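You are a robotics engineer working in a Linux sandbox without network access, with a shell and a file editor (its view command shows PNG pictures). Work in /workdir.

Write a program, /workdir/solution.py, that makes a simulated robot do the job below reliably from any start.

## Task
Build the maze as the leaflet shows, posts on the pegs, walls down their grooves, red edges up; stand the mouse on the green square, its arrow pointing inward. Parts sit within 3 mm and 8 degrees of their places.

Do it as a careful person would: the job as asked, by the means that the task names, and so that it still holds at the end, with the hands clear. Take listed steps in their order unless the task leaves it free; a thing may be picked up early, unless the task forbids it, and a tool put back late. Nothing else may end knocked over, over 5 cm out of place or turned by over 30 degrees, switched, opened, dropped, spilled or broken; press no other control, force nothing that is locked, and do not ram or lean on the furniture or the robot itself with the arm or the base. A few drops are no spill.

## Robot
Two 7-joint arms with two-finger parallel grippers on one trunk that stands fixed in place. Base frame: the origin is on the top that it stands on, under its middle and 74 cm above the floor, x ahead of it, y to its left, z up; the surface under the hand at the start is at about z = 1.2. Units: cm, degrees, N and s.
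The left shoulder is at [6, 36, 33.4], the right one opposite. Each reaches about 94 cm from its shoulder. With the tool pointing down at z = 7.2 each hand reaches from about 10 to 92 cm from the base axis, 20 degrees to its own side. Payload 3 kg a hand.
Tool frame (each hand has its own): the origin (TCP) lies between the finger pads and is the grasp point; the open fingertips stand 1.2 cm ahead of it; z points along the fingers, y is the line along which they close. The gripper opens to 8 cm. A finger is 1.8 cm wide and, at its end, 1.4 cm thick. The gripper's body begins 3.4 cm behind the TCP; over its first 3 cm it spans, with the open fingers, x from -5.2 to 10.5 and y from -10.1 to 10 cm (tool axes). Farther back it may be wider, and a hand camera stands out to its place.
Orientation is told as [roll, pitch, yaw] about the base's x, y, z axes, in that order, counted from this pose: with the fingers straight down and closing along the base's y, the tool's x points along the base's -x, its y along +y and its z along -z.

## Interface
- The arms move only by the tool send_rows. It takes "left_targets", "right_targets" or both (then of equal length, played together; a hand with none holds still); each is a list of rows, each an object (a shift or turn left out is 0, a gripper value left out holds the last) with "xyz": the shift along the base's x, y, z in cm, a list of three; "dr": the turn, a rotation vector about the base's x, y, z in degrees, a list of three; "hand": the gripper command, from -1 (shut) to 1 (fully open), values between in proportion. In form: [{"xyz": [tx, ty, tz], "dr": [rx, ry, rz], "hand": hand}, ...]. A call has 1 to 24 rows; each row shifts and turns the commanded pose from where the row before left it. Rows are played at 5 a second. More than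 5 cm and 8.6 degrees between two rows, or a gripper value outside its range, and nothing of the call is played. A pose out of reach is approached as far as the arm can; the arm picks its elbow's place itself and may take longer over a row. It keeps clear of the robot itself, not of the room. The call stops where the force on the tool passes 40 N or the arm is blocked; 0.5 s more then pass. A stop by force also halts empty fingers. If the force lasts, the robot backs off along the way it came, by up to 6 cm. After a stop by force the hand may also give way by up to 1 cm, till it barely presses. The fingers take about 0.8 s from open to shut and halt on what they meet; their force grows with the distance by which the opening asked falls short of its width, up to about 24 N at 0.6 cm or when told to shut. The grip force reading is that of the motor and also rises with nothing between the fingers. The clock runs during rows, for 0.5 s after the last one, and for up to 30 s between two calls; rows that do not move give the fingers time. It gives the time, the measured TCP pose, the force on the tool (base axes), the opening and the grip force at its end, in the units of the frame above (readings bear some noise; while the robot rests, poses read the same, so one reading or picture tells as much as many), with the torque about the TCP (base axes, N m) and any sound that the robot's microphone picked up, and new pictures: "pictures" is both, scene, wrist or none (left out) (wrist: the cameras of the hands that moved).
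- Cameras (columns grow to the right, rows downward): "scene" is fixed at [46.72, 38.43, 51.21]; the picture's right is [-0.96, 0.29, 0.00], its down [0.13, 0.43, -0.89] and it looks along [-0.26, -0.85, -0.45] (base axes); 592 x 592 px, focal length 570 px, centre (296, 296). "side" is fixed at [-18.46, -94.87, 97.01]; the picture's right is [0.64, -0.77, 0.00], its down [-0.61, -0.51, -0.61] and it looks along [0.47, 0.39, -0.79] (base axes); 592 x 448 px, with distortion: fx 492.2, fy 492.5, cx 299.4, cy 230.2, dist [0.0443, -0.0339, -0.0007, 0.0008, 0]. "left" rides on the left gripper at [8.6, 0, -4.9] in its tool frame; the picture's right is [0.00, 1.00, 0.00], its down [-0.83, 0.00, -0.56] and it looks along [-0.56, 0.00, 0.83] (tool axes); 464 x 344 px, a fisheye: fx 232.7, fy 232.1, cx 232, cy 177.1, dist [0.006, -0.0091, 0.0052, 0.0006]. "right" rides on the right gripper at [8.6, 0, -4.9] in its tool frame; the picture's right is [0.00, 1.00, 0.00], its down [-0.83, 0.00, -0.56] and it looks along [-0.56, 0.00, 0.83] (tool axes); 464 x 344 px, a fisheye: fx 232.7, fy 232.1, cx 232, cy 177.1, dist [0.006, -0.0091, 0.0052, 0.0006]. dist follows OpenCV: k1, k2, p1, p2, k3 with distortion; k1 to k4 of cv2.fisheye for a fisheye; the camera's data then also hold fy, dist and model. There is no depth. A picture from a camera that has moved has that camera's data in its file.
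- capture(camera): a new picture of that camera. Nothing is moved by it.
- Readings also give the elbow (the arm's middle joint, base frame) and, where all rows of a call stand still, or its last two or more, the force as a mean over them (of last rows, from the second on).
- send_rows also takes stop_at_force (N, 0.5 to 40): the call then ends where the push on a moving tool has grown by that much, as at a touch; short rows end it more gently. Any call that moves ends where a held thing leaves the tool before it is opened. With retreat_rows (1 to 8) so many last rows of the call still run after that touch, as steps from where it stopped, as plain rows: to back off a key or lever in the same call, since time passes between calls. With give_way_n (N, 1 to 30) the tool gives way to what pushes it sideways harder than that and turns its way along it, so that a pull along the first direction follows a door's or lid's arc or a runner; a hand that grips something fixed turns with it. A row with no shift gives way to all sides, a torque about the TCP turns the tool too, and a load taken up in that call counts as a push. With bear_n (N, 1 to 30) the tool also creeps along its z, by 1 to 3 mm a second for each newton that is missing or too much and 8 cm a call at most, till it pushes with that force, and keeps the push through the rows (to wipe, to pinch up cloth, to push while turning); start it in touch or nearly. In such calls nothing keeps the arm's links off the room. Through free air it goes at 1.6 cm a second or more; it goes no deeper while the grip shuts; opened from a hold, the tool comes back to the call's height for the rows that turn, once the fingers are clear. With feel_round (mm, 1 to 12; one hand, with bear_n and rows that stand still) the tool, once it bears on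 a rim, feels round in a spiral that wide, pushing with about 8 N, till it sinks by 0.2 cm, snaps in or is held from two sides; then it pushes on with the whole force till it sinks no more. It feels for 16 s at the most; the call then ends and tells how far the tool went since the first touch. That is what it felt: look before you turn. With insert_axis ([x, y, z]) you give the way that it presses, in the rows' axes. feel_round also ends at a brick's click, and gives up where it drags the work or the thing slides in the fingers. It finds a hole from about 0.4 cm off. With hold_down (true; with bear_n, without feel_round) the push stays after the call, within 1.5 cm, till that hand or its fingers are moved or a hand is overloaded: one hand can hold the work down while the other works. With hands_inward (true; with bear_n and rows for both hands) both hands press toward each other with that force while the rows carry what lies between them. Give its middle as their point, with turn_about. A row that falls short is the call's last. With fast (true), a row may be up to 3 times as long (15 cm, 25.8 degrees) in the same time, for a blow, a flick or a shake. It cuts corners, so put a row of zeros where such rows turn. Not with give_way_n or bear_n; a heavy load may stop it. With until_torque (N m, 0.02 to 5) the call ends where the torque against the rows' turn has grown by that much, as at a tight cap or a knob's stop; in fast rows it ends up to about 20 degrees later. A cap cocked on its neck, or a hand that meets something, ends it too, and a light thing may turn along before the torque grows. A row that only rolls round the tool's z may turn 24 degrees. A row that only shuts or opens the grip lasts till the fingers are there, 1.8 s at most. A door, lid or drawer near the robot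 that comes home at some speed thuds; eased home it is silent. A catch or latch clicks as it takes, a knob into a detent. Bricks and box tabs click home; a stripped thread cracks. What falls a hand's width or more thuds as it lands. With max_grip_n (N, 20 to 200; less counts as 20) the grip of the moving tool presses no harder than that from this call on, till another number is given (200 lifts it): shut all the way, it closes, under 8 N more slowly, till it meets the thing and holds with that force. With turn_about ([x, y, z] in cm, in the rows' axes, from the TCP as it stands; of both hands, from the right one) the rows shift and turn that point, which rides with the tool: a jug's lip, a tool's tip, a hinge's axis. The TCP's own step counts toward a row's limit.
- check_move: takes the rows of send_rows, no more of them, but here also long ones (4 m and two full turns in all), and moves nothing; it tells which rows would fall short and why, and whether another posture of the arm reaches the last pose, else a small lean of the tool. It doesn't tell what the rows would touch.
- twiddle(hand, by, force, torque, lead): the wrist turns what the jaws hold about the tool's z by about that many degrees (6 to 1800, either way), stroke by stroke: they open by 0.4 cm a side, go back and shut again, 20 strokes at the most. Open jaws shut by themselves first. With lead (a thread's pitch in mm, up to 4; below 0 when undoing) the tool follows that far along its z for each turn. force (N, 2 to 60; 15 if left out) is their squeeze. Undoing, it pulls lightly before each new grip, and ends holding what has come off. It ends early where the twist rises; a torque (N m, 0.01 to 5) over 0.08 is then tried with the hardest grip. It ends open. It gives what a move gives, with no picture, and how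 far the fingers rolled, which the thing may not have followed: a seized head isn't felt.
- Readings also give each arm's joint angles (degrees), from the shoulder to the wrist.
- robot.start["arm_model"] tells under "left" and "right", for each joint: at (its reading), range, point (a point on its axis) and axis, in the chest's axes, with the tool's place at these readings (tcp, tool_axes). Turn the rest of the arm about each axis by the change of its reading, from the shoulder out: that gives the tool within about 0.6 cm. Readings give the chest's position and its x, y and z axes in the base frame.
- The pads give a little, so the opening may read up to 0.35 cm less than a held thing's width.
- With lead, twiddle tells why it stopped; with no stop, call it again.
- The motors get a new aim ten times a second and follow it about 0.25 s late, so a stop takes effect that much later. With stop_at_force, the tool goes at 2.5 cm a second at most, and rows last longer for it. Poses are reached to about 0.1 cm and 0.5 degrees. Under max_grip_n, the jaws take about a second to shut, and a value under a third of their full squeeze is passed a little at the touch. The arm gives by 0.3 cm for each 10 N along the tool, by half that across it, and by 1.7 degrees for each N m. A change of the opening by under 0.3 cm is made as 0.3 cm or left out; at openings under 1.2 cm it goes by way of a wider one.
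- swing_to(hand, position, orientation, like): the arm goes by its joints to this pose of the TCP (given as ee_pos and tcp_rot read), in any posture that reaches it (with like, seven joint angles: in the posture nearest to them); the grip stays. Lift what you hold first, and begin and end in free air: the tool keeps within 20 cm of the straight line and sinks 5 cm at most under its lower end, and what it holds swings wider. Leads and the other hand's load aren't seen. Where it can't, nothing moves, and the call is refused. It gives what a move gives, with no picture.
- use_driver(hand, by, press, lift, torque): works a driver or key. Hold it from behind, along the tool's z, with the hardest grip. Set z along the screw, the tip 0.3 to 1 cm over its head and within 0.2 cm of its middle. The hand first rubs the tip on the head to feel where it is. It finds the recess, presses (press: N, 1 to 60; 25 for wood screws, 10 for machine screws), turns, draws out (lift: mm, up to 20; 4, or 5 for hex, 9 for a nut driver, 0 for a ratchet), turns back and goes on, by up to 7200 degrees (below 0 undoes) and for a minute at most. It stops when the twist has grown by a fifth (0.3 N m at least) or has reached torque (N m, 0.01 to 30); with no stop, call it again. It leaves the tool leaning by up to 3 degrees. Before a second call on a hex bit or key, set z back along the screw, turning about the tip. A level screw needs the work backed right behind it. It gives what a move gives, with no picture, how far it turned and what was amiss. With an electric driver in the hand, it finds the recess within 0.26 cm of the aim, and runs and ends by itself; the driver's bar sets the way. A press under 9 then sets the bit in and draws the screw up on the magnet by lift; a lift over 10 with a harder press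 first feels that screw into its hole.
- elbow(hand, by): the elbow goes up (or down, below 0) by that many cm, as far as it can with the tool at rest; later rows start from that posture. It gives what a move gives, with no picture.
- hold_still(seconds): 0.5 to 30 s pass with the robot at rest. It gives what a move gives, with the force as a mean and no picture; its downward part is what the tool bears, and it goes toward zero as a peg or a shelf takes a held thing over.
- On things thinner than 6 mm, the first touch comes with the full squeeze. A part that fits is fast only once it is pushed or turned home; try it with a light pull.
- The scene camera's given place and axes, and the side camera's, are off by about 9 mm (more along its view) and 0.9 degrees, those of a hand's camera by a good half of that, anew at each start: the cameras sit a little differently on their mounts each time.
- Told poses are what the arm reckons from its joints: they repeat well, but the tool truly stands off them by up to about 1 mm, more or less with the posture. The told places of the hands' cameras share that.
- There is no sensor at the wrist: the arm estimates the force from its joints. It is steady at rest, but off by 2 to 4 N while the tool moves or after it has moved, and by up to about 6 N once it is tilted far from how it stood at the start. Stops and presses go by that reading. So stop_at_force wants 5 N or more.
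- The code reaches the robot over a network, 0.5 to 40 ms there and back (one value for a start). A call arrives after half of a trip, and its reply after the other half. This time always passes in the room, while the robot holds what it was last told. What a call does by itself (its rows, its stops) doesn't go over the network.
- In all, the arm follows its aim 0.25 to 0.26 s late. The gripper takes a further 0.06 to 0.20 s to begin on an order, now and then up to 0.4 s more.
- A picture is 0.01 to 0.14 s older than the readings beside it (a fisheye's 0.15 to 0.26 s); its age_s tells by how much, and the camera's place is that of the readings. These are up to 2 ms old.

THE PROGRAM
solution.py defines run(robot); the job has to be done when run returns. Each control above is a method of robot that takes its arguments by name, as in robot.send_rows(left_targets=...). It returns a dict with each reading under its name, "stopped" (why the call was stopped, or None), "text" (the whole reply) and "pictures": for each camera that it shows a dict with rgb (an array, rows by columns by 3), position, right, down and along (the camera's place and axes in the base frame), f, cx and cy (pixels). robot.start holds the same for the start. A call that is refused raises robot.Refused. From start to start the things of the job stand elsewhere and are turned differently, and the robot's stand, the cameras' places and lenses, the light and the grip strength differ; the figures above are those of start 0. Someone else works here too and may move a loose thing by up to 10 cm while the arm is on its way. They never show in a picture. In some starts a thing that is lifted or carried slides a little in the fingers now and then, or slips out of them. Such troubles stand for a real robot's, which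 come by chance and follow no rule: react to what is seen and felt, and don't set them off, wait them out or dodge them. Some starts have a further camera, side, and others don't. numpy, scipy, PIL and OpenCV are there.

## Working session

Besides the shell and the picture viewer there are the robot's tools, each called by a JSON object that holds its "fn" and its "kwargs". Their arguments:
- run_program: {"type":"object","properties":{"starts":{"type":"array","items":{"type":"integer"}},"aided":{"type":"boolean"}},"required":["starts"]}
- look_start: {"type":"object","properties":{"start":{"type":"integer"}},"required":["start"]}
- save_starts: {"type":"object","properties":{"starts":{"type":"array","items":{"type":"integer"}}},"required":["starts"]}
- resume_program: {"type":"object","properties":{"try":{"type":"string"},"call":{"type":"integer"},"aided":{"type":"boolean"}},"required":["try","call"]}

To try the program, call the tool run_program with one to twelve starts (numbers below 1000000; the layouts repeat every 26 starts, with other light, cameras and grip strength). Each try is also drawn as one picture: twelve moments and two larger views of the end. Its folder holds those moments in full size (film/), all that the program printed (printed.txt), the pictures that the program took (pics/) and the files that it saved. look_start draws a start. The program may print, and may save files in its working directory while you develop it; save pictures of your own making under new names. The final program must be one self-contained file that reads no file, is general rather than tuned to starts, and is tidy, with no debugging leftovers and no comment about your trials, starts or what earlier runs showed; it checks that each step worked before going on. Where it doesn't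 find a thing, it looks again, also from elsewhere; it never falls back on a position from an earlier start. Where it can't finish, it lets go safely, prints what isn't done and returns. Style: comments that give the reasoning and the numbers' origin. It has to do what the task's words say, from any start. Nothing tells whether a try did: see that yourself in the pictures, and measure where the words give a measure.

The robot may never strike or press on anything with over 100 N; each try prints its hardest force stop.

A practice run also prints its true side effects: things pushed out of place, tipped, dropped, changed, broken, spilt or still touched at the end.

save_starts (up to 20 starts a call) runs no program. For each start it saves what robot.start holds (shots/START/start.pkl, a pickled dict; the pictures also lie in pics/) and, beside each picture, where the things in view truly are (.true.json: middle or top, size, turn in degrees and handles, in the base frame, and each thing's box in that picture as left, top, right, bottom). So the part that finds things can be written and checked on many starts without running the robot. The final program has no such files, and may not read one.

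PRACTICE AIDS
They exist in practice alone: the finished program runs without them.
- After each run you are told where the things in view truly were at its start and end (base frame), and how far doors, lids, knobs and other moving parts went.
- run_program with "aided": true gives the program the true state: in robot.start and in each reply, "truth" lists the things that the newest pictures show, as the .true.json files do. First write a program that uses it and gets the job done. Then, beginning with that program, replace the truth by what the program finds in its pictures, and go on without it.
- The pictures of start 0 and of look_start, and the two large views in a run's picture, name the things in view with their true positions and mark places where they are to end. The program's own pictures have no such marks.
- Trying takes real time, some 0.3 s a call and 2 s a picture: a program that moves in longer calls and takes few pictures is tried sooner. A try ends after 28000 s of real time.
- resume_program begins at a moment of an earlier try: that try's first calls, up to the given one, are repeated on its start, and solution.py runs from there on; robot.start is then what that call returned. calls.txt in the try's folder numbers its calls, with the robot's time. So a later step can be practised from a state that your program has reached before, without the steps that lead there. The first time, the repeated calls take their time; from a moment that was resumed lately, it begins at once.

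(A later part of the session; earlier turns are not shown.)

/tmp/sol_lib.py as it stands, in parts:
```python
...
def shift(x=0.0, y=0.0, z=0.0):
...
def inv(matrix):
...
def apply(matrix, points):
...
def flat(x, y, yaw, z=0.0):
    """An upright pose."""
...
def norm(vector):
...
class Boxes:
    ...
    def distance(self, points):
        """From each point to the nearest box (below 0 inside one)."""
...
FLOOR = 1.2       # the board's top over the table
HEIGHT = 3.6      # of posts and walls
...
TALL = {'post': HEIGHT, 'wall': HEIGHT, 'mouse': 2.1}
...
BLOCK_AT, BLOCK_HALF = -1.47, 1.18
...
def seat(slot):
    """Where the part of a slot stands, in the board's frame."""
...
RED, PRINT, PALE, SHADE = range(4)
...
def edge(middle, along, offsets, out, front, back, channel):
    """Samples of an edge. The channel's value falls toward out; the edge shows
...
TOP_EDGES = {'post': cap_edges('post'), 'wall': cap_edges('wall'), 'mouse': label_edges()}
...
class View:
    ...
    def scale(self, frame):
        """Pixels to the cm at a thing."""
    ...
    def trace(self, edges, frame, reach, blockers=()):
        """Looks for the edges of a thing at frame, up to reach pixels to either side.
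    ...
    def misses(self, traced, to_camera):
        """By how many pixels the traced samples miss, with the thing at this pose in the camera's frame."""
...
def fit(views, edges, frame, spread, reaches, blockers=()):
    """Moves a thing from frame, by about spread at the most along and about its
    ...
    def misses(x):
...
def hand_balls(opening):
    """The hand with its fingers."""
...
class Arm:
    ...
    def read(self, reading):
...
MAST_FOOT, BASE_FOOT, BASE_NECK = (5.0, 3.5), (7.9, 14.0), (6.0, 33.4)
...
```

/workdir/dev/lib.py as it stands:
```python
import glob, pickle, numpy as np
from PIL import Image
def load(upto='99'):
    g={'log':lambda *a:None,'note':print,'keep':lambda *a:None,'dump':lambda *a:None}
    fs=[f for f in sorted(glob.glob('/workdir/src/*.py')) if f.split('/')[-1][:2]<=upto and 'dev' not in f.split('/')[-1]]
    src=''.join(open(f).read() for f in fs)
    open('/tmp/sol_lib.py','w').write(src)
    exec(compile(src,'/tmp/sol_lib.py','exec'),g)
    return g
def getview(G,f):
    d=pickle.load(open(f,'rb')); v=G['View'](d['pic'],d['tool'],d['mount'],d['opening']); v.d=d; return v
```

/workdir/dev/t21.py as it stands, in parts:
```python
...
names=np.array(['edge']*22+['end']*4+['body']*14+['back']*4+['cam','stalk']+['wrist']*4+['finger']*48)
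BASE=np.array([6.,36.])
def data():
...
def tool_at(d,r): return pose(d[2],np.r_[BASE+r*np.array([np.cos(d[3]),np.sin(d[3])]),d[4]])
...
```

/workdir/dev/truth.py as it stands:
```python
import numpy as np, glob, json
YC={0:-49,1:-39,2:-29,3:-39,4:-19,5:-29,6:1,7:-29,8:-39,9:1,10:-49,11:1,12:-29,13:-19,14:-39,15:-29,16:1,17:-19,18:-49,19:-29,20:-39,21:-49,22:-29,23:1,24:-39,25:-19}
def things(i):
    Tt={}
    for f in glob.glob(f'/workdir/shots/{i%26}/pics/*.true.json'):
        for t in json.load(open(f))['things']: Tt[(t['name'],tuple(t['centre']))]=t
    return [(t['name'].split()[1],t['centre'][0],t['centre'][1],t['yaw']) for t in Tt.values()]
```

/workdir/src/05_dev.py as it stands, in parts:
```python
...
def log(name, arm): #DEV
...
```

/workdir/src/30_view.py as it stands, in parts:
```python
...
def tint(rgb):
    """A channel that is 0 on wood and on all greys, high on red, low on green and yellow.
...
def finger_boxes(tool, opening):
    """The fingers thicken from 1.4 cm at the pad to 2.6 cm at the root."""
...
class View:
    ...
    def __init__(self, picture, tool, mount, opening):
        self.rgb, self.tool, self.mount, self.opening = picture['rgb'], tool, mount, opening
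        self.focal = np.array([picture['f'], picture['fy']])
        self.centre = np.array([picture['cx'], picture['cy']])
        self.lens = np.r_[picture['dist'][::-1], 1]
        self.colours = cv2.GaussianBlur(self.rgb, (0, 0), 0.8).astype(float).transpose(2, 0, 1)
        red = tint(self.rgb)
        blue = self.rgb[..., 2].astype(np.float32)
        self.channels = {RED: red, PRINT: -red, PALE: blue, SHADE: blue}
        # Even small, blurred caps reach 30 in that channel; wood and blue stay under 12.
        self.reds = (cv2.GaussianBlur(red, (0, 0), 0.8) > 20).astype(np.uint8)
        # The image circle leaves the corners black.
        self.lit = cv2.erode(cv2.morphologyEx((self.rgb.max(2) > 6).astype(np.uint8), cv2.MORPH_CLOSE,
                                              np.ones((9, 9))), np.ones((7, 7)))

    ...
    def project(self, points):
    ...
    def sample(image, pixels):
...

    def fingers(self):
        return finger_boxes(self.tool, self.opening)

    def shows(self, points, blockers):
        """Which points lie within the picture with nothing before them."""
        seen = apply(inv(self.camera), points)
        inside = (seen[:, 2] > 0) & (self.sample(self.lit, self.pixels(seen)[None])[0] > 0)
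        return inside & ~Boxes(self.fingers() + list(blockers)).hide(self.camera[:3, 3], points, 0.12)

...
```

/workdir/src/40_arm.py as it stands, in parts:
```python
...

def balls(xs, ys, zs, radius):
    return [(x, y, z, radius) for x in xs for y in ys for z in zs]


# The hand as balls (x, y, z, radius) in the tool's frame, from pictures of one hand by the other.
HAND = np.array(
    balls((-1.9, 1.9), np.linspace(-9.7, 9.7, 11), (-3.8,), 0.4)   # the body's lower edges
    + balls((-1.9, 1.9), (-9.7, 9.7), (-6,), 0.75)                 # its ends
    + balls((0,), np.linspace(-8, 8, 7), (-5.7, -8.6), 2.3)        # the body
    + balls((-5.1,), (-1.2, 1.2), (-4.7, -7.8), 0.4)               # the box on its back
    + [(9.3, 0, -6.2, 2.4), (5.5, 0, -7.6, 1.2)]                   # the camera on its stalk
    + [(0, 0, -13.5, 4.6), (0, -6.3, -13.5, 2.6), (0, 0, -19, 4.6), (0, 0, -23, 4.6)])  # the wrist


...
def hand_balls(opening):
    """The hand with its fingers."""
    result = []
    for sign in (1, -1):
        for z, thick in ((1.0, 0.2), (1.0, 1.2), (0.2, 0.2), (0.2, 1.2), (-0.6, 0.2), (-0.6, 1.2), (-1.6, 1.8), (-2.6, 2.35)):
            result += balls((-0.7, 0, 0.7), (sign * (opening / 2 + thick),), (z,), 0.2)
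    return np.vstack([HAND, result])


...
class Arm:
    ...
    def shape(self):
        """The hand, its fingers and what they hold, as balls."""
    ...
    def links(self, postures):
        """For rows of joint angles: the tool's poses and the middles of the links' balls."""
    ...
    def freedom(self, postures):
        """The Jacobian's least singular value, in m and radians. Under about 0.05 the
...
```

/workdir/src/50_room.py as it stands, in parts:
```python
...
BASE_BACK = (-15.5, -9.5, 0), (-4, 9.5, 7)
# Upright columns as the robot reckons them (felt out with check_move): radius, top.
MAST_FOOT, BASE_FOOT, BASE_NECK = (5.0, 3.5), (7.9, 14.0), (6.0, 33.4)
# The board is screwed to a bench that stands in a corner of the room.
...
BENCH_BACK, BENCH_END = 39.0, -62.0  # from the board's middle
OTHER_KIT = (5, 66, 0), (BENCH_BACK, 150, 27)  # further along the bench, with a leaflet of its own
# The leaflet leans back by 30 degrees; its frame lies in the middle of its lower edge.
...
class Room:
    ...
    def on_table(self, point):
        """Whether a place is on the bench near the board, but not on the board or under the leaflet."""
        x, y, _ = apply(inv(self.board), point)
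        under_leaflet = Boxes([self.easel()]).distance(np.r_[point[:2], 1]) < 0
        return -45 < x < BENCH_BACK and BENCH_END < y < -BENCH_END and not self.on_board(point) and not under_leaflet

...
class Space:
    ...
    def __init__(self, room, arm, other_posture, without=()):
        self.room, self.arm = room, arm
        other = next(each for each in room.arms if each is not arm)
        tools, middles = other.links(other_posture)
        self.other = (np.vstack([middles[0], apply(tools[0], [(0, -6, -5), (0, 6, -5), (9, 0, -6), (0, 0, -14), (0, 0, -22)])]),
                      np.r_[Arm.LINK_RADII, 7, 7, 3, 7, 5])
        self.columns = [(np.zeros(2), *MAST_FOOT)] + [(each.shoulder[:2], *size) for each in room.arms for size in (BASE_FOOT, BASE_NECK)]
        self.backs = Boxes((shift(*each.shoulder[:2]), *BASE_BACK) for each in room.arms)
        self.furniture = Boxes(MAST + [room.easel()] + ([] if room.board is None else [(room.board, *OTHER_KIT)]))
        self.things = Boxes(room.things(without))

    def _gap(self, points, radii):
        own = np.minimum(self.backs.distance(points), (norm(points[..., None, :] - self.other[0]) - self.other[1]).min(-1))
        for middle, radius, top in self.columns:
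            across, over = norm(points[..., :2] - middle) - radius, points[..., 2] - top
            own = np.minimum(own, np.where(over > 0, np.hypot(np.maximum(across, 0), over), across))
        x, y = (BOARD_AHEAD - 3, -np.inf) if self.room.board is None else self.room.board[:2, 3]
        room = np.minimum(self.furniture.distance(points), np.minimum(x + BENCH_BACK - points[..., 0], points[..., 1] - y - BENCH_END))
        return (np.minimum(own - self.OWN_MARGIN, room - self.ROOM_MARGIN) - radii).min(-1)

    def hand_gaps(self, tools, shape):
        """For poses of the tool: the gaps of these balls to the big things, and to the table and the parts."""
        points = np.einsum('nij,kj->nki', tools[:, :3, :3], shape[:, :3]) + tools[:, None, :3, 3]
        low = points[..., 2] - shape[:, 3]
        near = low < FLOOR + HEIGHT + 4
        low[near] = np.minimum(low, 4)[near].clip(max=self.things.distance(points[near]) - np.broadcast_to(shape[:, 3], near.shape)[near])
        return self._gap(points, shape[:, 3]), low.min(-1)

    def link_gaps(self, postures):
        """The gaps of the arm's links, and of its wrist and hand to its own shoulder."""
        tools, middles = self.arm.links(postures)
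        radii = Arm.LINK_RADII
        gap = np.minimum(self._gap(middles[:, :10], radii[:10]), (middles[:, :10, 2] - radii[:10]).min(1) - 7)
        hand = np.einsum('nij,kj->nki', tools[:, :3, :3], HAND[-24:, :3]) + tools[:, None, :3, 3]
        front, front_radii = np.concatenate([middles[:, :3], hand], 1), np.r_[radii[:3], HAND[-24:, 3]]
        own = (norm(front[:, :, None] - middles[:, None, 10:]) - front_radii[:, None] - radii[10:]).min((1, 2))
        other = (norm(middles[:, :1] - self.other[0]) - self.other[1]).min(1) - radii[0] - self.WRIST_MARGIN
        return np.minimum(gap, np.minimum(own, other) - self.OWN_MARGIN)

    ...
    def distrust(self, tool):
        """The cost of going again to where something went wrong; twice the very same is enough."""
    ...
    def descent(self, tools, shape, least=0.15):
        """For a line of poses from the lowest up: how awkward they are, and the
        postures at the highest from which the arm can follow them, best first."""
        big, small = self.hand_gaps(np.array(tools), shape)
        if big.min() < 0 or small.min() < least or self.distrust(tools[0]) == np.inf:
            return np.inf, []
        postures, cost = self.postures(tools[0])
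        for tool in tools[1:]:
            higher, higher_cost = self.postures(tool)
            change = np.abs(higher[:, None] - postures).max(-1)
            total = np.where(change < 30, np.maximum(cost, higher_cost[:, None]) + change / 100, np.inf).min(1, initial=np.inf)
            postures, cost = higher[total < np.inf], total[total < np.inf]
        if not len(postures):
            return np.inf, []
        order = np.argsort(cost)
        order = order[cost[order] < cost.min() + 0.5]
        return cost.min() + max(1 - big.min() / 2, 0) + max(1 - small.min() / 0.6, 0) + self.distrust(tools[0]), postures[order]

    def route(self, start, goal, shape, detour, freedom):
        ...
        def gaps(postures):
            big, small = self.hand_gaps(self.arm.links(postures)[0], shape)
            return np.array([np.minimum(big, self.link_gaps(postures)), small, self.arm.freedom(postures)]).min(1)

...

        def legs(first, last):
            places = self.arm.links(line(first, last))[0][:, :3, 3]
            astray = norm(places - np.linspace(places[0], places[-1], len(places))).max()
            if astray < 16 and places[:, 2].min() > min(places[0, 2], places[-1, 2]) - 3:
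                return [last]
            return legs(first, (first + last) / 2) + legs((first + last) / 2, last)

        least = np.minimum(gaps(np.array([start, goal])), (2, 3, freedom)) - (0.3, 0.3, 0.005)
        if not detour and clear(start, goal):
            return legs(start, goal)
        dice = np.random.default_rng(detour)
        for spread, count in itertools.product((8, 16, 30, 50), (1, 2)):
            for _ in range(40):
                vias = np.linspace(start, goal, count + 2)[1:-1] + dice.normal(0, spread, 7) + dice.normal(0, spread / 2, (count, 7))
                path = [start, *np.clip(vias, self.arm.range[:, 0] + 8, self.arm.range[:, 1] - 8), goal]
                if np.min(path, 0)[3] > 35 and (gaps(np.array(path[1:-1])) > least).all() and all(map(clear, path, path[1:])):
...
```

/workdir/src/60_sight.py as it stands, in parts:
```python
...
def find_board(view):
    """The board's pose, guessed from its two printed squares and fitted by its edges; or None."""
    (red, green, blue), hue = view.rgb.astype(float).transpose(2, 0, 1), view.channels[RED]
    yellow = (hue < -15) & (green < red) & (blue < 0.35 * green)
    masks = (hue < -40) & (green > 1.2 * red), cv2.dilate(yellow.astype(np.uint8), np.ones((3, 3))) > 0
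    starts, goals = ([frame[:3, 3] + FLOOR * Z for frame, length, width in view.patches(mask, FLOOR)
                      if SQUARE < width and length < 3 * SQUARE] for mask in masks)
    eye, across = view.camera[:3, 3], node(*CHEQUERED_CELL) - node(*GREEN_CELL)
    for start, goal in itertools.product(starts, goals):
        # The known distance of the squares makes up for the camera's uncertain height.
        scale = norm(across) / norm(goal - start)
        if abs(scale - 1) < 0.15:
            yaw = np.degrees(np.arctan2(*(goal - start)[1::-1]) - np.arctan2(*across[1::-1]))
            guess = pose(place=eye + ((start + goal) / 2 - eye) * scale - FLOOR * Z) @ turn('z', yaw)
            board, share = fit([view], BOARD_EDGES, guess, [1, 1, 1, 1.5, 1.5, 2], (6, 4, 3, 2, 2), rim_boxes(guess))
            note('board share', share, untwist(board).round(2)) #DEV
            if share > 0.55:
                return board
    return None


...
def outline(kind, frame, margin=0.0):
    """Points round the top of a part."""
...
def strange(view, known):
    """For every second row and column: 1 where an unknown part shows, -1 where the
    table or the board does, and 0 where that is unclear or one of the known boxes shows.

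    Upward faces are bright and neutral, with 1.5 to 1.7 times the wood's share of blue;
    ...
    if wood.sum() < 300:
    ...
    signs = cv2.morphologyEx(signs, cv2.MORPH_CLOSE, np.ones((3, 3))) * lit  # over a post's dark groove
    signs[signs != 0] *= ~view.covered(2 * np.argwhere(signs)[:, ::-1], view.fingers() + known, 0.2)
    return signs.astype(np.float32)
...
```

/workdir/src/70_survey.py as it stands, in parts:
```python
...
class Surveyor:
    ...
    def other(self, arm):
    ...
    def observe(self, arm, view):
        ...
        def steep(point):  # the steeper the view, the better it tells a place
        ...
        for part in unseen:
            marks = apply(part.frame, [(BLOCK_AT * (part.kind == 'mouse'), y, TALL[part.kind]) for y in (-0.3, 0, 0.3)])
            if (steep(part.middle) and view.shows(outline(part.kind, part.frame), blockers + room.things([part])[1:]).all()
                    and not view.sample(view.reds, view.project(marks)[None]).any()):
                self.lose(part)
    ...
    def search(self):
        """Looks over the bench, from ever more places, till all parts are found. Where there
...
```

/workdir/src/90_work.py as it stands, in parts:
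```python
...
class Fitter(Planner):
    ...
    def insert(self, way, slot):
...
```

```bash
cd /workdir && export OMP_NUM_THREADS=1; cat > dev/t23.py <<'E'
from t21 import *
D=[d for d in data() if d[7]=='nopost']
rows=[]
for d in D:
    sh=hand_balls(d[1]); T=tool_at(d,d[6]); p=apply(T,sh[:,:3]); gs=[]
    for rad,top in (BASE_FOOT,BASE_NECK):
        ac,ov=norm(p[:,:2]-BASE)-rad,p[:,2]-top
        gs.append(np.where(ov>0,np.hypot(np.maximum(ac,0),ov),ac)-sh[:,3]-2)
    g=np.min(gs,0); k=g.argmin(); u=np.r_[BASE-p[k,:2],0]; u/=norm(u)
    rows.append((d[0][0],d[1],round(np.degrees(d[3])),names[k],tuple(sh[k,:3].round(1).tolist()),d[4],g[k],p[k,2],np.degrees(np.arctan2(*(p[k,:2]-BASE)[::-1])),(T[:3,:3].T@u).round(1).tolist()))
import collections
B=collections.OrderedDict()
for r in rows: B.setdefault(r[:3],[]).append(r)
L=sorted(B.values(),key=lambda v:(v[0][3],v[0][8]))
for v in L:
    if max(abs(r[6]) for r in v)>0.55: print(v[0][0],v[0][1],'az%4d'%v[0][8],v[0][3],v[0][4],v[0][9],' '.join('%s%.0f:%.1f'%(r[3][:2] if r[3]!=v[0][3] else '',r[7],r[6]) for r in v))
E
python dev/t23.py | sed 's/\.0\b//g; s/, /,/g'
```

```text
l 0 az  32 back (-5.1,1.2,-4.7) [-1,-0,-0] 7:-0.4 9:-0.4 11:-0.4 13:0.3 ca6:-0.5 ca8:-0.5 ca10:-0.5 ca12:-0.5 ca24:-0.6
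r 2 az -87 body (0,8,-8.6) [-0.2,0.8,-0.6] 5:1.4 7:1.4 9:1.4
r 0 az -74 body (0,8,-8.6) [-0.1,0.8,-0.6] 4:1.6 6:1.6 8:1.6
r 0 az -72 body (0,8,-8.6) [-0.1,0.8,-0.5] 5:1.5 7:1.5 9:1.5
r 7.5 az -68 body (0,8,-8.6) [-0.1,1,-0.3] 7:1.1 9:1.1 11:1.1 13:1.1
r 0 az -56 body (0,8,-8.6) [-0,1,-0.1] 6:0.7 8:0.7 10:0.7 12:0.7
l 4 az -47 body (0,8,-8.6) [-0,0.9,-0.3] 5:-0.1 7:-0.1 9:-0.1 11:-0.1 23:0.6
r 7.5 az -43 body (0,-8,-8.6) [0.2,-0.9,-0.3] 5:0.6 7:0.6 9:0.6 11:0.5
r 4 az -31 body (0,8,-8.6) [0.2,0.9,-0.3] 8:1
l 7.5 az  38 body (0,8,-8.6) [-0.5,0.6,-0.6] 8:1.3 10:1.3 12:1.3 14:1.3
l 4 az  42 body (0,8,-8.6) [-0.5,0.8,-0.3] 9:-0.4 11:-0.4 13:-0.4 15:-0.3 27:1.1
r 2 az -72 cam (9.3,0,-6.2) [0.8,0.1,0.6] 12:-0.9 14:-0.9 16:-0.6
l 2 az -70 cam (9.3,0,-6.2) [0.8,-0.4,0.5] 30:-1.2
l 2 az -70 cam (9.3,0,-6.2) [0.6,-0.5,0.6] 31:-0.7
r 4 az -64 cam (9.3,0,-6.2) [0.5,-0,0.9] 13:-0.5 15:0.4 fi6:0.7 fi8:0.7
l 7.5 az -61 cam (9.3,0,-6.2) [0.5,0,0.9] 13:-0.5 15:-0.1 fi6:0.7 fi8:0.7
l 7.5 az -53 cam (9.3,0,-6.2) [0.9,0.3,0.4] 11:-0.4 13:-0.4 15:-0.4 29:0.7
l 0 az -38 cam (9.3,0,-6.2) [0.5,0.3,0.8] 31:-1.8
r 7.5 az -17 cam (9.3,0,-6.2) [0.5,-0.8,0.3] 5:-0.6 7:-0.6 9:-0.6 11:-0.6
l 2 az  49 cam (9.3,0,-6.2) [0.7,0.1,0.7] 13:-1.7 15:-1.6 17:-1.1 31:-1.5
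l 0 az  67 cam (9.3,0,-6.2) [0.5,0.1,0.8] 13:-1.9 15:-1.2 fi6:-0.4 fi8:-0.4
l 4 az -57 edge (1.9,-9.7,-3.8) [-0.1,-0.9,0.4] 9:0.3 11:0.3 13:2.3 15:2.3 27:1.8
l 4 az  22 edge (1.9,-9.7,-3.8) [0.9,-0.2,0.5] 9:-0.9 11:-0.9 13:2 15:2 27:2.4
l 2 az  81 edge (1.9,9.7,-3.8) [0.5,0.4,0.8] 6:-1.4 8:-1.4 10:-1.4 12:-1.4 21:-0.9 24:-0.3
l 7.5 az -76 end (-1.9,9.7,-6) [-0.6,0.8,-0] 8:-0.1 10:-0.1 12:-0.1 14:-0.1 23:-0.9
r 7.5 az -55 end (1.9,-9.7,-6) [0.4,-0.9,-0.1] 7:0.1 9:0.1 11:0.1 13:0.1 wr13:0.9 wr15:0.9 wr17:1.6 bo15:1.6
l 4 az -54 end (-1.9,-9.7,-6) [-0.8,-0.6,-0.2] 7:-0.2 11:-0.2 13:0.7
r 0 az -37 end (-1.9,-9.7,-6) [-0.6,-0.7,-0.3] 8:0.4 10:0.4 12:0.4 14:0.4 bo10:0.6 bo12:0.6 bo14:0.6 13:0.3
r 0 az -14 end (-1.9,-9.7,-6) [-1,-0.1,0] 8:0.8
l 2 az   4 end (1.9,-9.7,-6) [0.8,-0.5,-0.3] 8:-0.1 10:-0.2 12:0.1 14:1
l 0 az  65 end (-1.9,9.7,-6) [-0.1,1,-0] 7:-1 9:-1 11:-1 13:-1
l 4 az  74 end (1.9,9.7,-6) [0.4,0.9,0.1] 3:-1.5 5:-1.2 7:-1.2 9:-1.2 21:1.2
l 0 az  79 end (1.9,9.7,-6) [0.2,1,0.2] 6:-1.2 8:-1.2 10:-1.2 12:-1.2 24:1.2
l 7.5 az -77 finger (0.7,5,1) [0.3,0.9,0.4] 20:-1.2
r 4 az -76 finger (0.7,-3.2,1) [0.5,-0.1,0.9] 2:-0.8 4:0.6 6:0.6 8:0.6
l 0 az -68 finger (0.7,1.2,1) [0.4,0.3,0.9] 2:-0.6 4:0.7 20:-1.5
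l 4 az -49 finger (0.7,3.2,1) [0.5,0.3,0.8] 2:-1.1 4:0.7 6:0.7 8:0.7 20:-1.5
r 2 az -45 finger (0.7,2.2,1) [0.5,0.2,0.8] 2:-0.6 4:0.7 6:0.7 8:0.7
r 2 az-143 wrist (0,0,-19) [-0.8,-0.5,-0.3] 16:2.6 18:2
l 2 az-113 wrist (0,-6.3,-13.5) [0.8,-0.3,-0.4] 32:1.4
r 2 az -85 wrist (0,0,-23) [-0.8,-0.2,-0.5] 19:0.3 21:-1.1
r 2 az -76 wrist (0,0,-23) [-0.4,-0.8,-0.5] 15:0.6 17:0.1 19:-0.3
r 7.5 az -60 wrist (0,0,-23) [0.7,-0.5,-0.5] 21:-1.2 en8:-0.1 en10:-0.1 en12:-0.1 en14:-0.1
r 4 az -59 wrist (0,0,-23) [-0.8,0.5,-0.4] 23:-0.8 10:0.1 12:0.1 14:0.1 16:0.6
r 2 az -51 wrist (0,0,-13.5) [-1,0,-0.2] 14:0.6
r 7.5 az -48 wrist (0,-6.3,-13.5) [0.4,-0.9,-0.3] 13:0.6
l 2 az -39 wrist (0,0,-23) [-0.5,0.7,-0.5] 17:0.4 19:-0.2 21:-1.6 bo7:0.8 bo9:0.8 bo11:0.8 bo13:0.8 bo25:2.5
r 2 az -34 wrist (0,-6.3,-13.5) [-1,-0.2,-0.2] 15:1.1 en8:0 en10:0 en12:0 en14:0
r 4 az -30 wrist (0,-6.3,-13.5) [-0.8,-0.5,-0.2] 15:1.3 17:1.8 bo15:0.9
r 2 az -24 wrist (0,-6.3,-13.5) [-0.3,-0.7,-0.6] 9:0.1 11:0.1 13:0.1 15:0.2 17:1.1
r 0 az -23 wrist (0,-6.3,-13.5) [-0,-0.8,-0.6] 6:-0 8:0.1 10:-0.3 12:-0.8
l 0 az  44 wrist (0,-6.3,-13.5) [-0.6,-0.8,-0.1] 14:-0.6 bo13:-0.5 bo15:-0.5 en14:-1.2 32:2.8 ed6:-1.1 ed8:-1.1 ed10:-1.1 ed18:-1.2 ed24:-1.1
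l 2 az  55 wrist (0,0,-23) [-0.2,0.8,-0.5] 19:-1.2
```

```bash
cd /workdir && export OMP_NUM_THREADS=1; python - <<'E'
import sys; sys.path.insert(0,'dev')
from truth import *
import numpy as np
out=[]
for i in range(26):
    for k,x,y,a in things(i):
        for nm,b in (('R',(6,-36)),('L',(6,36)),('M',(0,0))):
            r=np.hypot(x-b[0],y-b[1]); az=np.degrees(np.arctan2(y-b[1],x-b[0]))
            if r<(15.5 if nm!='M' else 12): out.append((round(r,1),i,k,nm,round(az),round((a-az+90)%180-90)))
for o in sorted(out): print(*o,end=' | ')
E
```

```text
8.0 19 wall M 60 -58 | 10.8 16 wall L -5 87 | 11.1 2 post M -17 34 | 11.3 23 post M -25 80 | 11.4 13 post M 39 -82 | 11.8 14 wall M 20 -9 | 11.9 14 post R 65 -51 | 12.0 23 wall M 16 44 | 12.1 11 post R 26 -29 | 12.2 2 wall R 23 57 | 12.4 6 post L -73 -23 | 13.0 11 wall L -35 -69 | 13.3 17 wall L -42 50 | 13.4 19 wall R 18 53 | 13.7 5 wall R 64 73 | 13.9 2 wall R -60 75 | 14.8 2 post R 71 -29 | 14.8 13 wall R -78 60 | 15.1 4 post L -50 -9 | 15.2 23 wall L -81 -66 | 
```

```bash
cd /workdir && export OMP_NUM_THREADS=1; cat > dev/t24.py <<'E'
import sys,re; sys.path.insert(0,'dev')
from lib import *
G=load('60'); globals().update(G)
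for run in sys.argv[1:]:
    out=[]; last=None
    L=open(run+'/log.txt').read().split('\n')
    for l in L:
        if 'adjust' in l: b=[float(x) for x in l.split('[')[1].split(']')[0].split()]; board=flat(b[0],b[1],b[5])
        m=re.search(r'view v(\d+)',l)
        if m: last=m.group(1)
        m=re.search(r"result (\('wall.*\)\)) \[",l)
        if m:
            slot=eval(m.group(1)); v=getview(G,f'{run}/v{last}.pkl')
            fr,sh=fit([v],TOP_EDGES['wall'],board@seat(slot),(0.08,0.1,0.02,.3,.3,1.5),(6,4,3,2,2))
            tr,due=v.trace(TOP_EDGES['wall'],fr,2); ms=v.misses(tr,inv(v.camera)@fr); side=np.abs(tr[0][:,1])>0.45
            out.append('%.2fpx/%.3f/%.2f'%(-np.median(ms[side]),-np.median(ms[side])/v.scale(fr@shift(z=3.6)),sh))
    print(run,*out[:22])
E
python dev/t24.py runs/020_start* runs/013_start12 runs/012_start19
```

```text
runs/020_start26 0.20px/0.012/0.88 -0.18px/-0.012/0.88 0.43px/0.025/0.76 -0.11px/-0.008/0.86 0.31px/0.018/0.85 0.17px/0.010/0.56 0.52px/0.038/0.64 0.65px/0.051/0.62 0.31px/0.020/0.65 0.64px/0.047/0.64 0.85px/0.067/0.50 0.18px/0.012/0.59 0.67px/0.049/0.64 0.85px/0.067/0.50 0.24px/0.016/0.56 0.66px/0.049/0.64 0.75px/0.059/0.62 0.22px/0.014/0.62 0.65px/0.048/0.64 0.73px/0.057/0.62 0.31px/0.021/0.59 0.62px/0.045/0.64
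runs/020_start28 -0.00px/-0.000/0.88 0.03px/0.002/0.85 -0.13px/-0.007/0.85 0.09px/0.005/0.88 0.09px/0.005/0.88 -0.17px/-0.009/0.88 -0.05px/-0.003/0.91 0.10px/0.007/0.88 0.03px/0.002/0.85 0.13px/0.007/0.85
runs/020_start42 0.02px/0.001/0.88 -0.32px/-0.018/0.88 0.13px/0.007/0.76 -0.38px/-0.021/0.94 0.03px/0.002/0.88 -0.20px/-0.012/0.76 0.09px/0.005/0.76 0.16px/0.009/0.76 -0.33px/-0.017/0.79 0.08px/0.004/0.79
runs/020_start43 0.07px/0.004/0.85 0.18px/0.010/0.88 0.06px/0.003/0.88 0.14px/0.008/0.88 0.18px/0.010/0.88 0.17px/0.009/0.82 0.18px/0.013/0.94 0.13px/0.008/0.88 0.14px/0.008/0.88
runs/013_start12 0.03px/0.002/0.82 -0.08px/-0.005/0.82 -0.16px/-0.010/0.76 -0.00px/-0.000/0.82 0.01px/0.000/0.79 -0.03px/-0.002/0.79 0.10px/0.008/0.38 0.03px/0.002/0.91 -0.27px/-0.014/0.85
runs/012_start19
```

```bash
cd /workdir && export OMP_NUM_THREADS=1; cp -r src dev/src_v2 && python - <<'E'
import re
def sub(f,a,b,n=1):
    s=open(f).read(); assert s.count(a)>=1,(f,a); assert n==0 or s.count(a)==n,(f,a,s.count(a)); open(f,'w').write(s.replace(a,b))
f='src/30_view.py'
sub(f,'''        red = tint(self.rgb)
        blue = self.rgb[..., 2].astype(np.float32)
        self.channels = {RED: red, PRINT: -red, PALE: blue, SHADE: blue}
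        # Even small, blurred caps reach 30 in that channel; wood and blue stay under 12.
        self.reds = (cv2.GaussianBlur(red, (0, 0), 0.8) > 20).astype(np.uint8)
''','''        self.tint = tint(self.rgb)
        blue = self.rgb[..., 2].astype(np.float32)
        # The tint is cut off just past 0, or a cap would seem wider beside the green square.
        self.channels = {RED: np.maximum(self.tint, -3), PRINT: np.maximum(-self.tint, -3), PALE: blue, SHADE: blue}
        # Even small, blurred caps reach a tint of 30; wood and blue stay under 12.
        self.reds = (cv2.GaussianBlur(self.tint, (0, 0), 0.8) > 20).astype(np.uint8)
''')
sub(f,'''    def fingers(self):
        return finger_boxes(self.tool, self.opening)
''','''    def hand(self):
        """What shows of the hand itself: its fingers, and its body along the picture's lower edge."""
        return finger_boxes(self.tool, self.opening) + [(self.tool, (-2.2, -10.1, -11), (2.2, 10.1, -3.4))]
''')
sub(f,'self.fingers()','self.hand()')
f='src/60_sight.py'
sub(f,'view.fingers()','view.hand()')
sub(f,'view.channels[RED]','view.tint',2)
f='src/70_survey.py'
sub(f,'''            marks = apply(part.frame, [(BLOCK_AT * (part.kind == 'mouse'), y, TALL[part.kind]) for y in (-0.3, 0, 0.3)])
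            if (steep(part.middle) and view.shows(outline(part.kind, part.frame), blockers + room.things([part])[1:]).all()
                    and not view.sample(view.reds, view.project(marks)[None]).any()):''','''            # Even in a glare its top keeps a tint of over 10.
            marks = apply(part.frame, [(BLOCK_AT * (part.kind == 'mouse'), y, TALL[part.kind]) for y in (-0.5, 0, 0.5)])
            if (steep(part.middle) and view.shows(outline(part.kind, part.frame), blockers + room.things([part])[1:]).all()
                    and view.sample(view.tint, view.project(marks)[None]).max() < 10):''')

f='src/40_arm.py'
sub(f,'''def balls(xs, ys, zs, radius):
    return [(x, y, z, radius) for x in xs for y in ys for z in zs]


# The hand as balls (x, y, z, radius) in the tool's frame, from pictures of one hand by the other.
HAND = np.array(
    balls((-1.9, 1.9), np.linspace(-9.7, 9.7, 11), (-3.8,), 0.4)   # the body's lower edges
    + balls((-1.9, 1.9), (-9.7, 9.7), (-6,), 0.75)                 # its ends
    + balls((0,), np.linspace(-8, 8, 7), (-5.7, -8.6), 2.3)        # the body
    + balls((-5.1,), (-1.2, 1.2), (-4.7, -7.8), 0.4)               # the box on its back
    + [(9.3, 0, -6.2, 2.4), (5.5, 0, -7.6, 1.2)]                   # the camera on its stalk
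    + [(0, 0, -13.5, 4.6), (0, -6.3, -13.5, 2.6), (0, 0, -19, 4.6), (0, 0, -23, 4.6)])  # the wrist
''','''def balls(xs, ys, zs, radius, more=0):
    """Rows of x, y, z, the true radius, and the radius that the robot keeps off its own body."""
    return [(x, y, z, radius, radius + more) for x in xs for y in ys for z in zs]


# The hand in the tool's frame, from pictures of one hand by the other; what the robot adds was felt out with check_move.
BULK = np.array(
    balls((0,), np.linspace(-8, 8, 7), (-5.7, -8.6), 2.3)                             # the body
    + balls((-5.1,), (-1.2, 1.2), (-4.7, -7.8), 0.4, 0.5)                             # the box on its back
    + balls((9.3,), (0,), (-6.2,), 2.4) + balls((5.5,), (0,), (-7.6,), 1.2)           # the camera on its stalk
    + balls((0,), (0,), (-13.5, -19, -23), 4.6) + balls((0,), (-6.3,), (-13.5,), 2.6))  # the wrist
HAND = np.vstack([
    BULK,
    balls((-1.9, 1.9), np.linspace(-9.7, 9.7, 11), (-3.8,), 0.4, 0.2),  # the body's lower edges
    balls((-1.9, 1.9), (-9.7, 9.7), (-6,), 0.75, 0.1),                  # its ends
    balls((-1, 1), (-9.7, 9.7), (-11,), 0, 1)])                         # the corners over them
''')
sub(f,"(z,), 0.2)\n    return np.vstack([HAND, result])","(z,), 0.2, 0.7)\n    return np.vstack([HAND, result])")

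f='src/50_room.py'
sub(f,'''# Upright columns as the robot reckons them (felt out with check_move): radius, top.
MAST_FOOT, BASE_FOOT, BASE_NECK = (5.0, 3.5), (7.9, 14.0), (6.0, 33.4)''','''# Upright columns as the robot reckons them (felt out with check_move): radius, bottom, top.
MAST_FOOT, BASE_FOOT, BASE_NECK = (4.3, 0, 3.5), (7.9, 4.3, 15.0), (6.0, 0, 33.4)''')
sub(f,'''OTHER_KIT = (5, 66, 0), (BENCH_BACK, 150, 27)  # further along the bench, with a leaflet of its own''','''# Further along it stand a scrap tray, another kit and that kit's leaflet.
NEIGHBOURS = [((-14, 57, 0), (4, 80, 5)), ((-14, 80, 0), (4, 150, 14)), ((5, 66, 0), (BENCH_BACK, 150, 27))]''')
sub(f,"BENCH_END < y < -BENCH_END and","BENCH_END < y < NEIGHBOURS[0][0][1] and")
sub(f,"[(room.board, *OTHER_KIT)]","[(room.board, *box) for box in NEIGHBOURS]")
sub(f,'''        for middle, radius, top in self.columns:
            across, over = norm(points[..., :2] - middle) - radius, points[..., 2] - top
''','''        for middle, radius, bottom, top in self.columns:
            across, over = norm(points[..., :2] - middle) - radius, np.maximum(points[..., 2] - top, bottom - points[..., 2])
''')
sub(f,'''        """For poses of the tool: the gaps of these balls to the big things, and to the table and the parts."""
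        points = np.einsum('nij,kj->nki', tools[:, :3, :3], shape[:, :3]) + tools[:, None, :3, 3]
        low = points[..., 2] - shape[:, 3]
        near = low < FLOOR + HEIGHT + 4
        low[near] = np.minimum(low, 4)[near].clip(max=self.things.distance(points[near]) - np.broadcast_to(shape[:, 3], near.shape)[near])
        return self._gap(points, shape[:, 3]), low.min(-1)
''','''        """For poses of the tool: the gaps of these balls to the big things, to the parts and to the table."""
        points = np.einsum('nij,kj->nki', tools[:, :3, :3], shape[:, :3]) + tools[:, None, :3, 3]
        heights = points[..., 2] - shape[:, 3]
        near, gaps = heights < FLOOR + HEIGHT + 4, np.full(heights.shape, np.inf)
        gaps[near] = self.things.distance(points[near])
        return self._gap(points, shape[:, 4]), (gaps - shape[:, 3]).min(-1), heights.min(-1)
''')
sub(f,"HAND[-24:, :3]","BULK[:, :3]"); sub(f,"HAND[-24:, 3]","BULK[:, 3]")
sub(f,'''        big, small = self.hand_gaps(np.array(tools), shape)
        if big.min() < 0 or small.min() < least or self.distrust(tools[0]) == np.inf:''','''        big, *others = np.min(self.hand_gaps(np.array(tools), shape), 1)
        small = min(*others, 4)
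        if big < 0 or min(others) < least or self.distrust(tools[0]) == np.inf:''')
sub(f,"max(1 - big.min() / 2, 0) + max(1 - small.min() / 0.6, 0)","max(1 - big / 2, 0) + max(1 - small / 0.6, 0)")
sub(f,'''            big, small = self.hand_gaps(self.arm.links(postures)[0], shape)
            return np.array([np.minimum(big, self.link_gaps(postures)), small, self.arm.freedom(postures)]).min(1)''','''            big, small, height = self.hand_gaps(self.arm.links(postures)[0], shape)
            return np.array([np.minimum(big, self.link_gaps(postures)), small, height, self.arm.freedom(postures)]).min(1)''')
sub(f,'''        least = np.minimum(gaps(np.array([start, goal])), (2, 3, freedom)) - (0.3, 0.3, 0.005)''','''        # The hand stays over parts that are not known yet, and nowhere comes closer to things than at its ends.
        least = np.minimum(gaps(np.array([start, goal])), (2, 3, HEIGHT + 2, freedom)) - (0.3, 0.3, 0.3, 0.005)''')
E
grep -n "least=5\|, 5)" src/*.py | cut -c1-160; python dev/t24.py runs/020_start*
```

```text
src/50_room.py:17:NEIGHBOURS = [((-14, 57, 0), (4, 80, 5)), ((-14, 80, 0), (4, 150, 14)), ((5, 66, 0), (BENCH_BACK, 150, 27))]
src/70_survey.py:54:            cost, postures = space.descent([tool], arm.shape(), least=5)
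src/80_plan.py:290:                give_cost, gives = give_space.descent([frame @ holding @ shift(z=-back) for back in (STAND_OFF, STAND_OFF / 2, 0)], giver.sha
src/80_plan.py:293:                    take_cost, takes = take_space.descent(line, hand_balls(grip.opening), 5)
src/90_work.py:148:        spread, heights = (((0.4, 0.4, 0.02, 0.1, 0.1, 5), (0,)) if part.kind == 'mouse' else
src/90_work.py:204:        self.lower(arm, tool, -0.3, 5)
runs/020_start26 0.20px/0.012/0.88 -0.18px/-0.012/0.88 0.43px/0.025/0.76 -0.11px/-0.008/0.86 0.31px/0.018/0.85 0.31px/0.019/0.85 0.32px/0.024/1.00 0.35px/0.028/0.75 0.42px/0.028/0.88 0.54px/0.040/0.93 0.53px/0.042/0.50 0.31px/0.020/0.88 0.36px/0.027/1.00 0.56px/0.044/0.50 0.36px/0.025/0.85 0.45px/0.034/0.79 0.46px/0.036/0.62 0.19px/0.012/0.88 0.43px/0.032/1.00 0.39px/0.031/0.62 0.46px/0.030/0.88 0.56px/0.041/0.93
runs/020_start28 -0.00px/-0.000/0.88 0.03px/0.002/0.85 -0.14px/-0.008/0.88 0.09px/0.005/0.88 0.09px/0.005/0.88 -0.17px/-0.009/0.88 -0.05px/-0.003/0.91 0.10px/0.007/0.88 0.03px/0.002/0.85 0.13px/0.007/0.85
runs/020_start42 0.03px/0.002/0.88 -0.32px/-0.018/0.88 0.15px/0.008/0.76 -0.40px/-0.022/0.88 0.00px/0.000/0.88 -0.18px/-0.011/0.62 0.09px/0.005/0.76 0.11px/0.006/0.79 -0.33px/-0.017/0.79 0.08px/0.004/0.79
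runs/020_start43 0.07px/0.004/0.85 0.18px/0.010/0.88 0.06px/0.003/0.88 0.14px/0.008/0.88 -0.09px/-0.005/0.88 0.01px/0.000/0.88 0.18px/0.013/0.94 0.13px/0.008/0.88 0.14px/0.008/0.88
```

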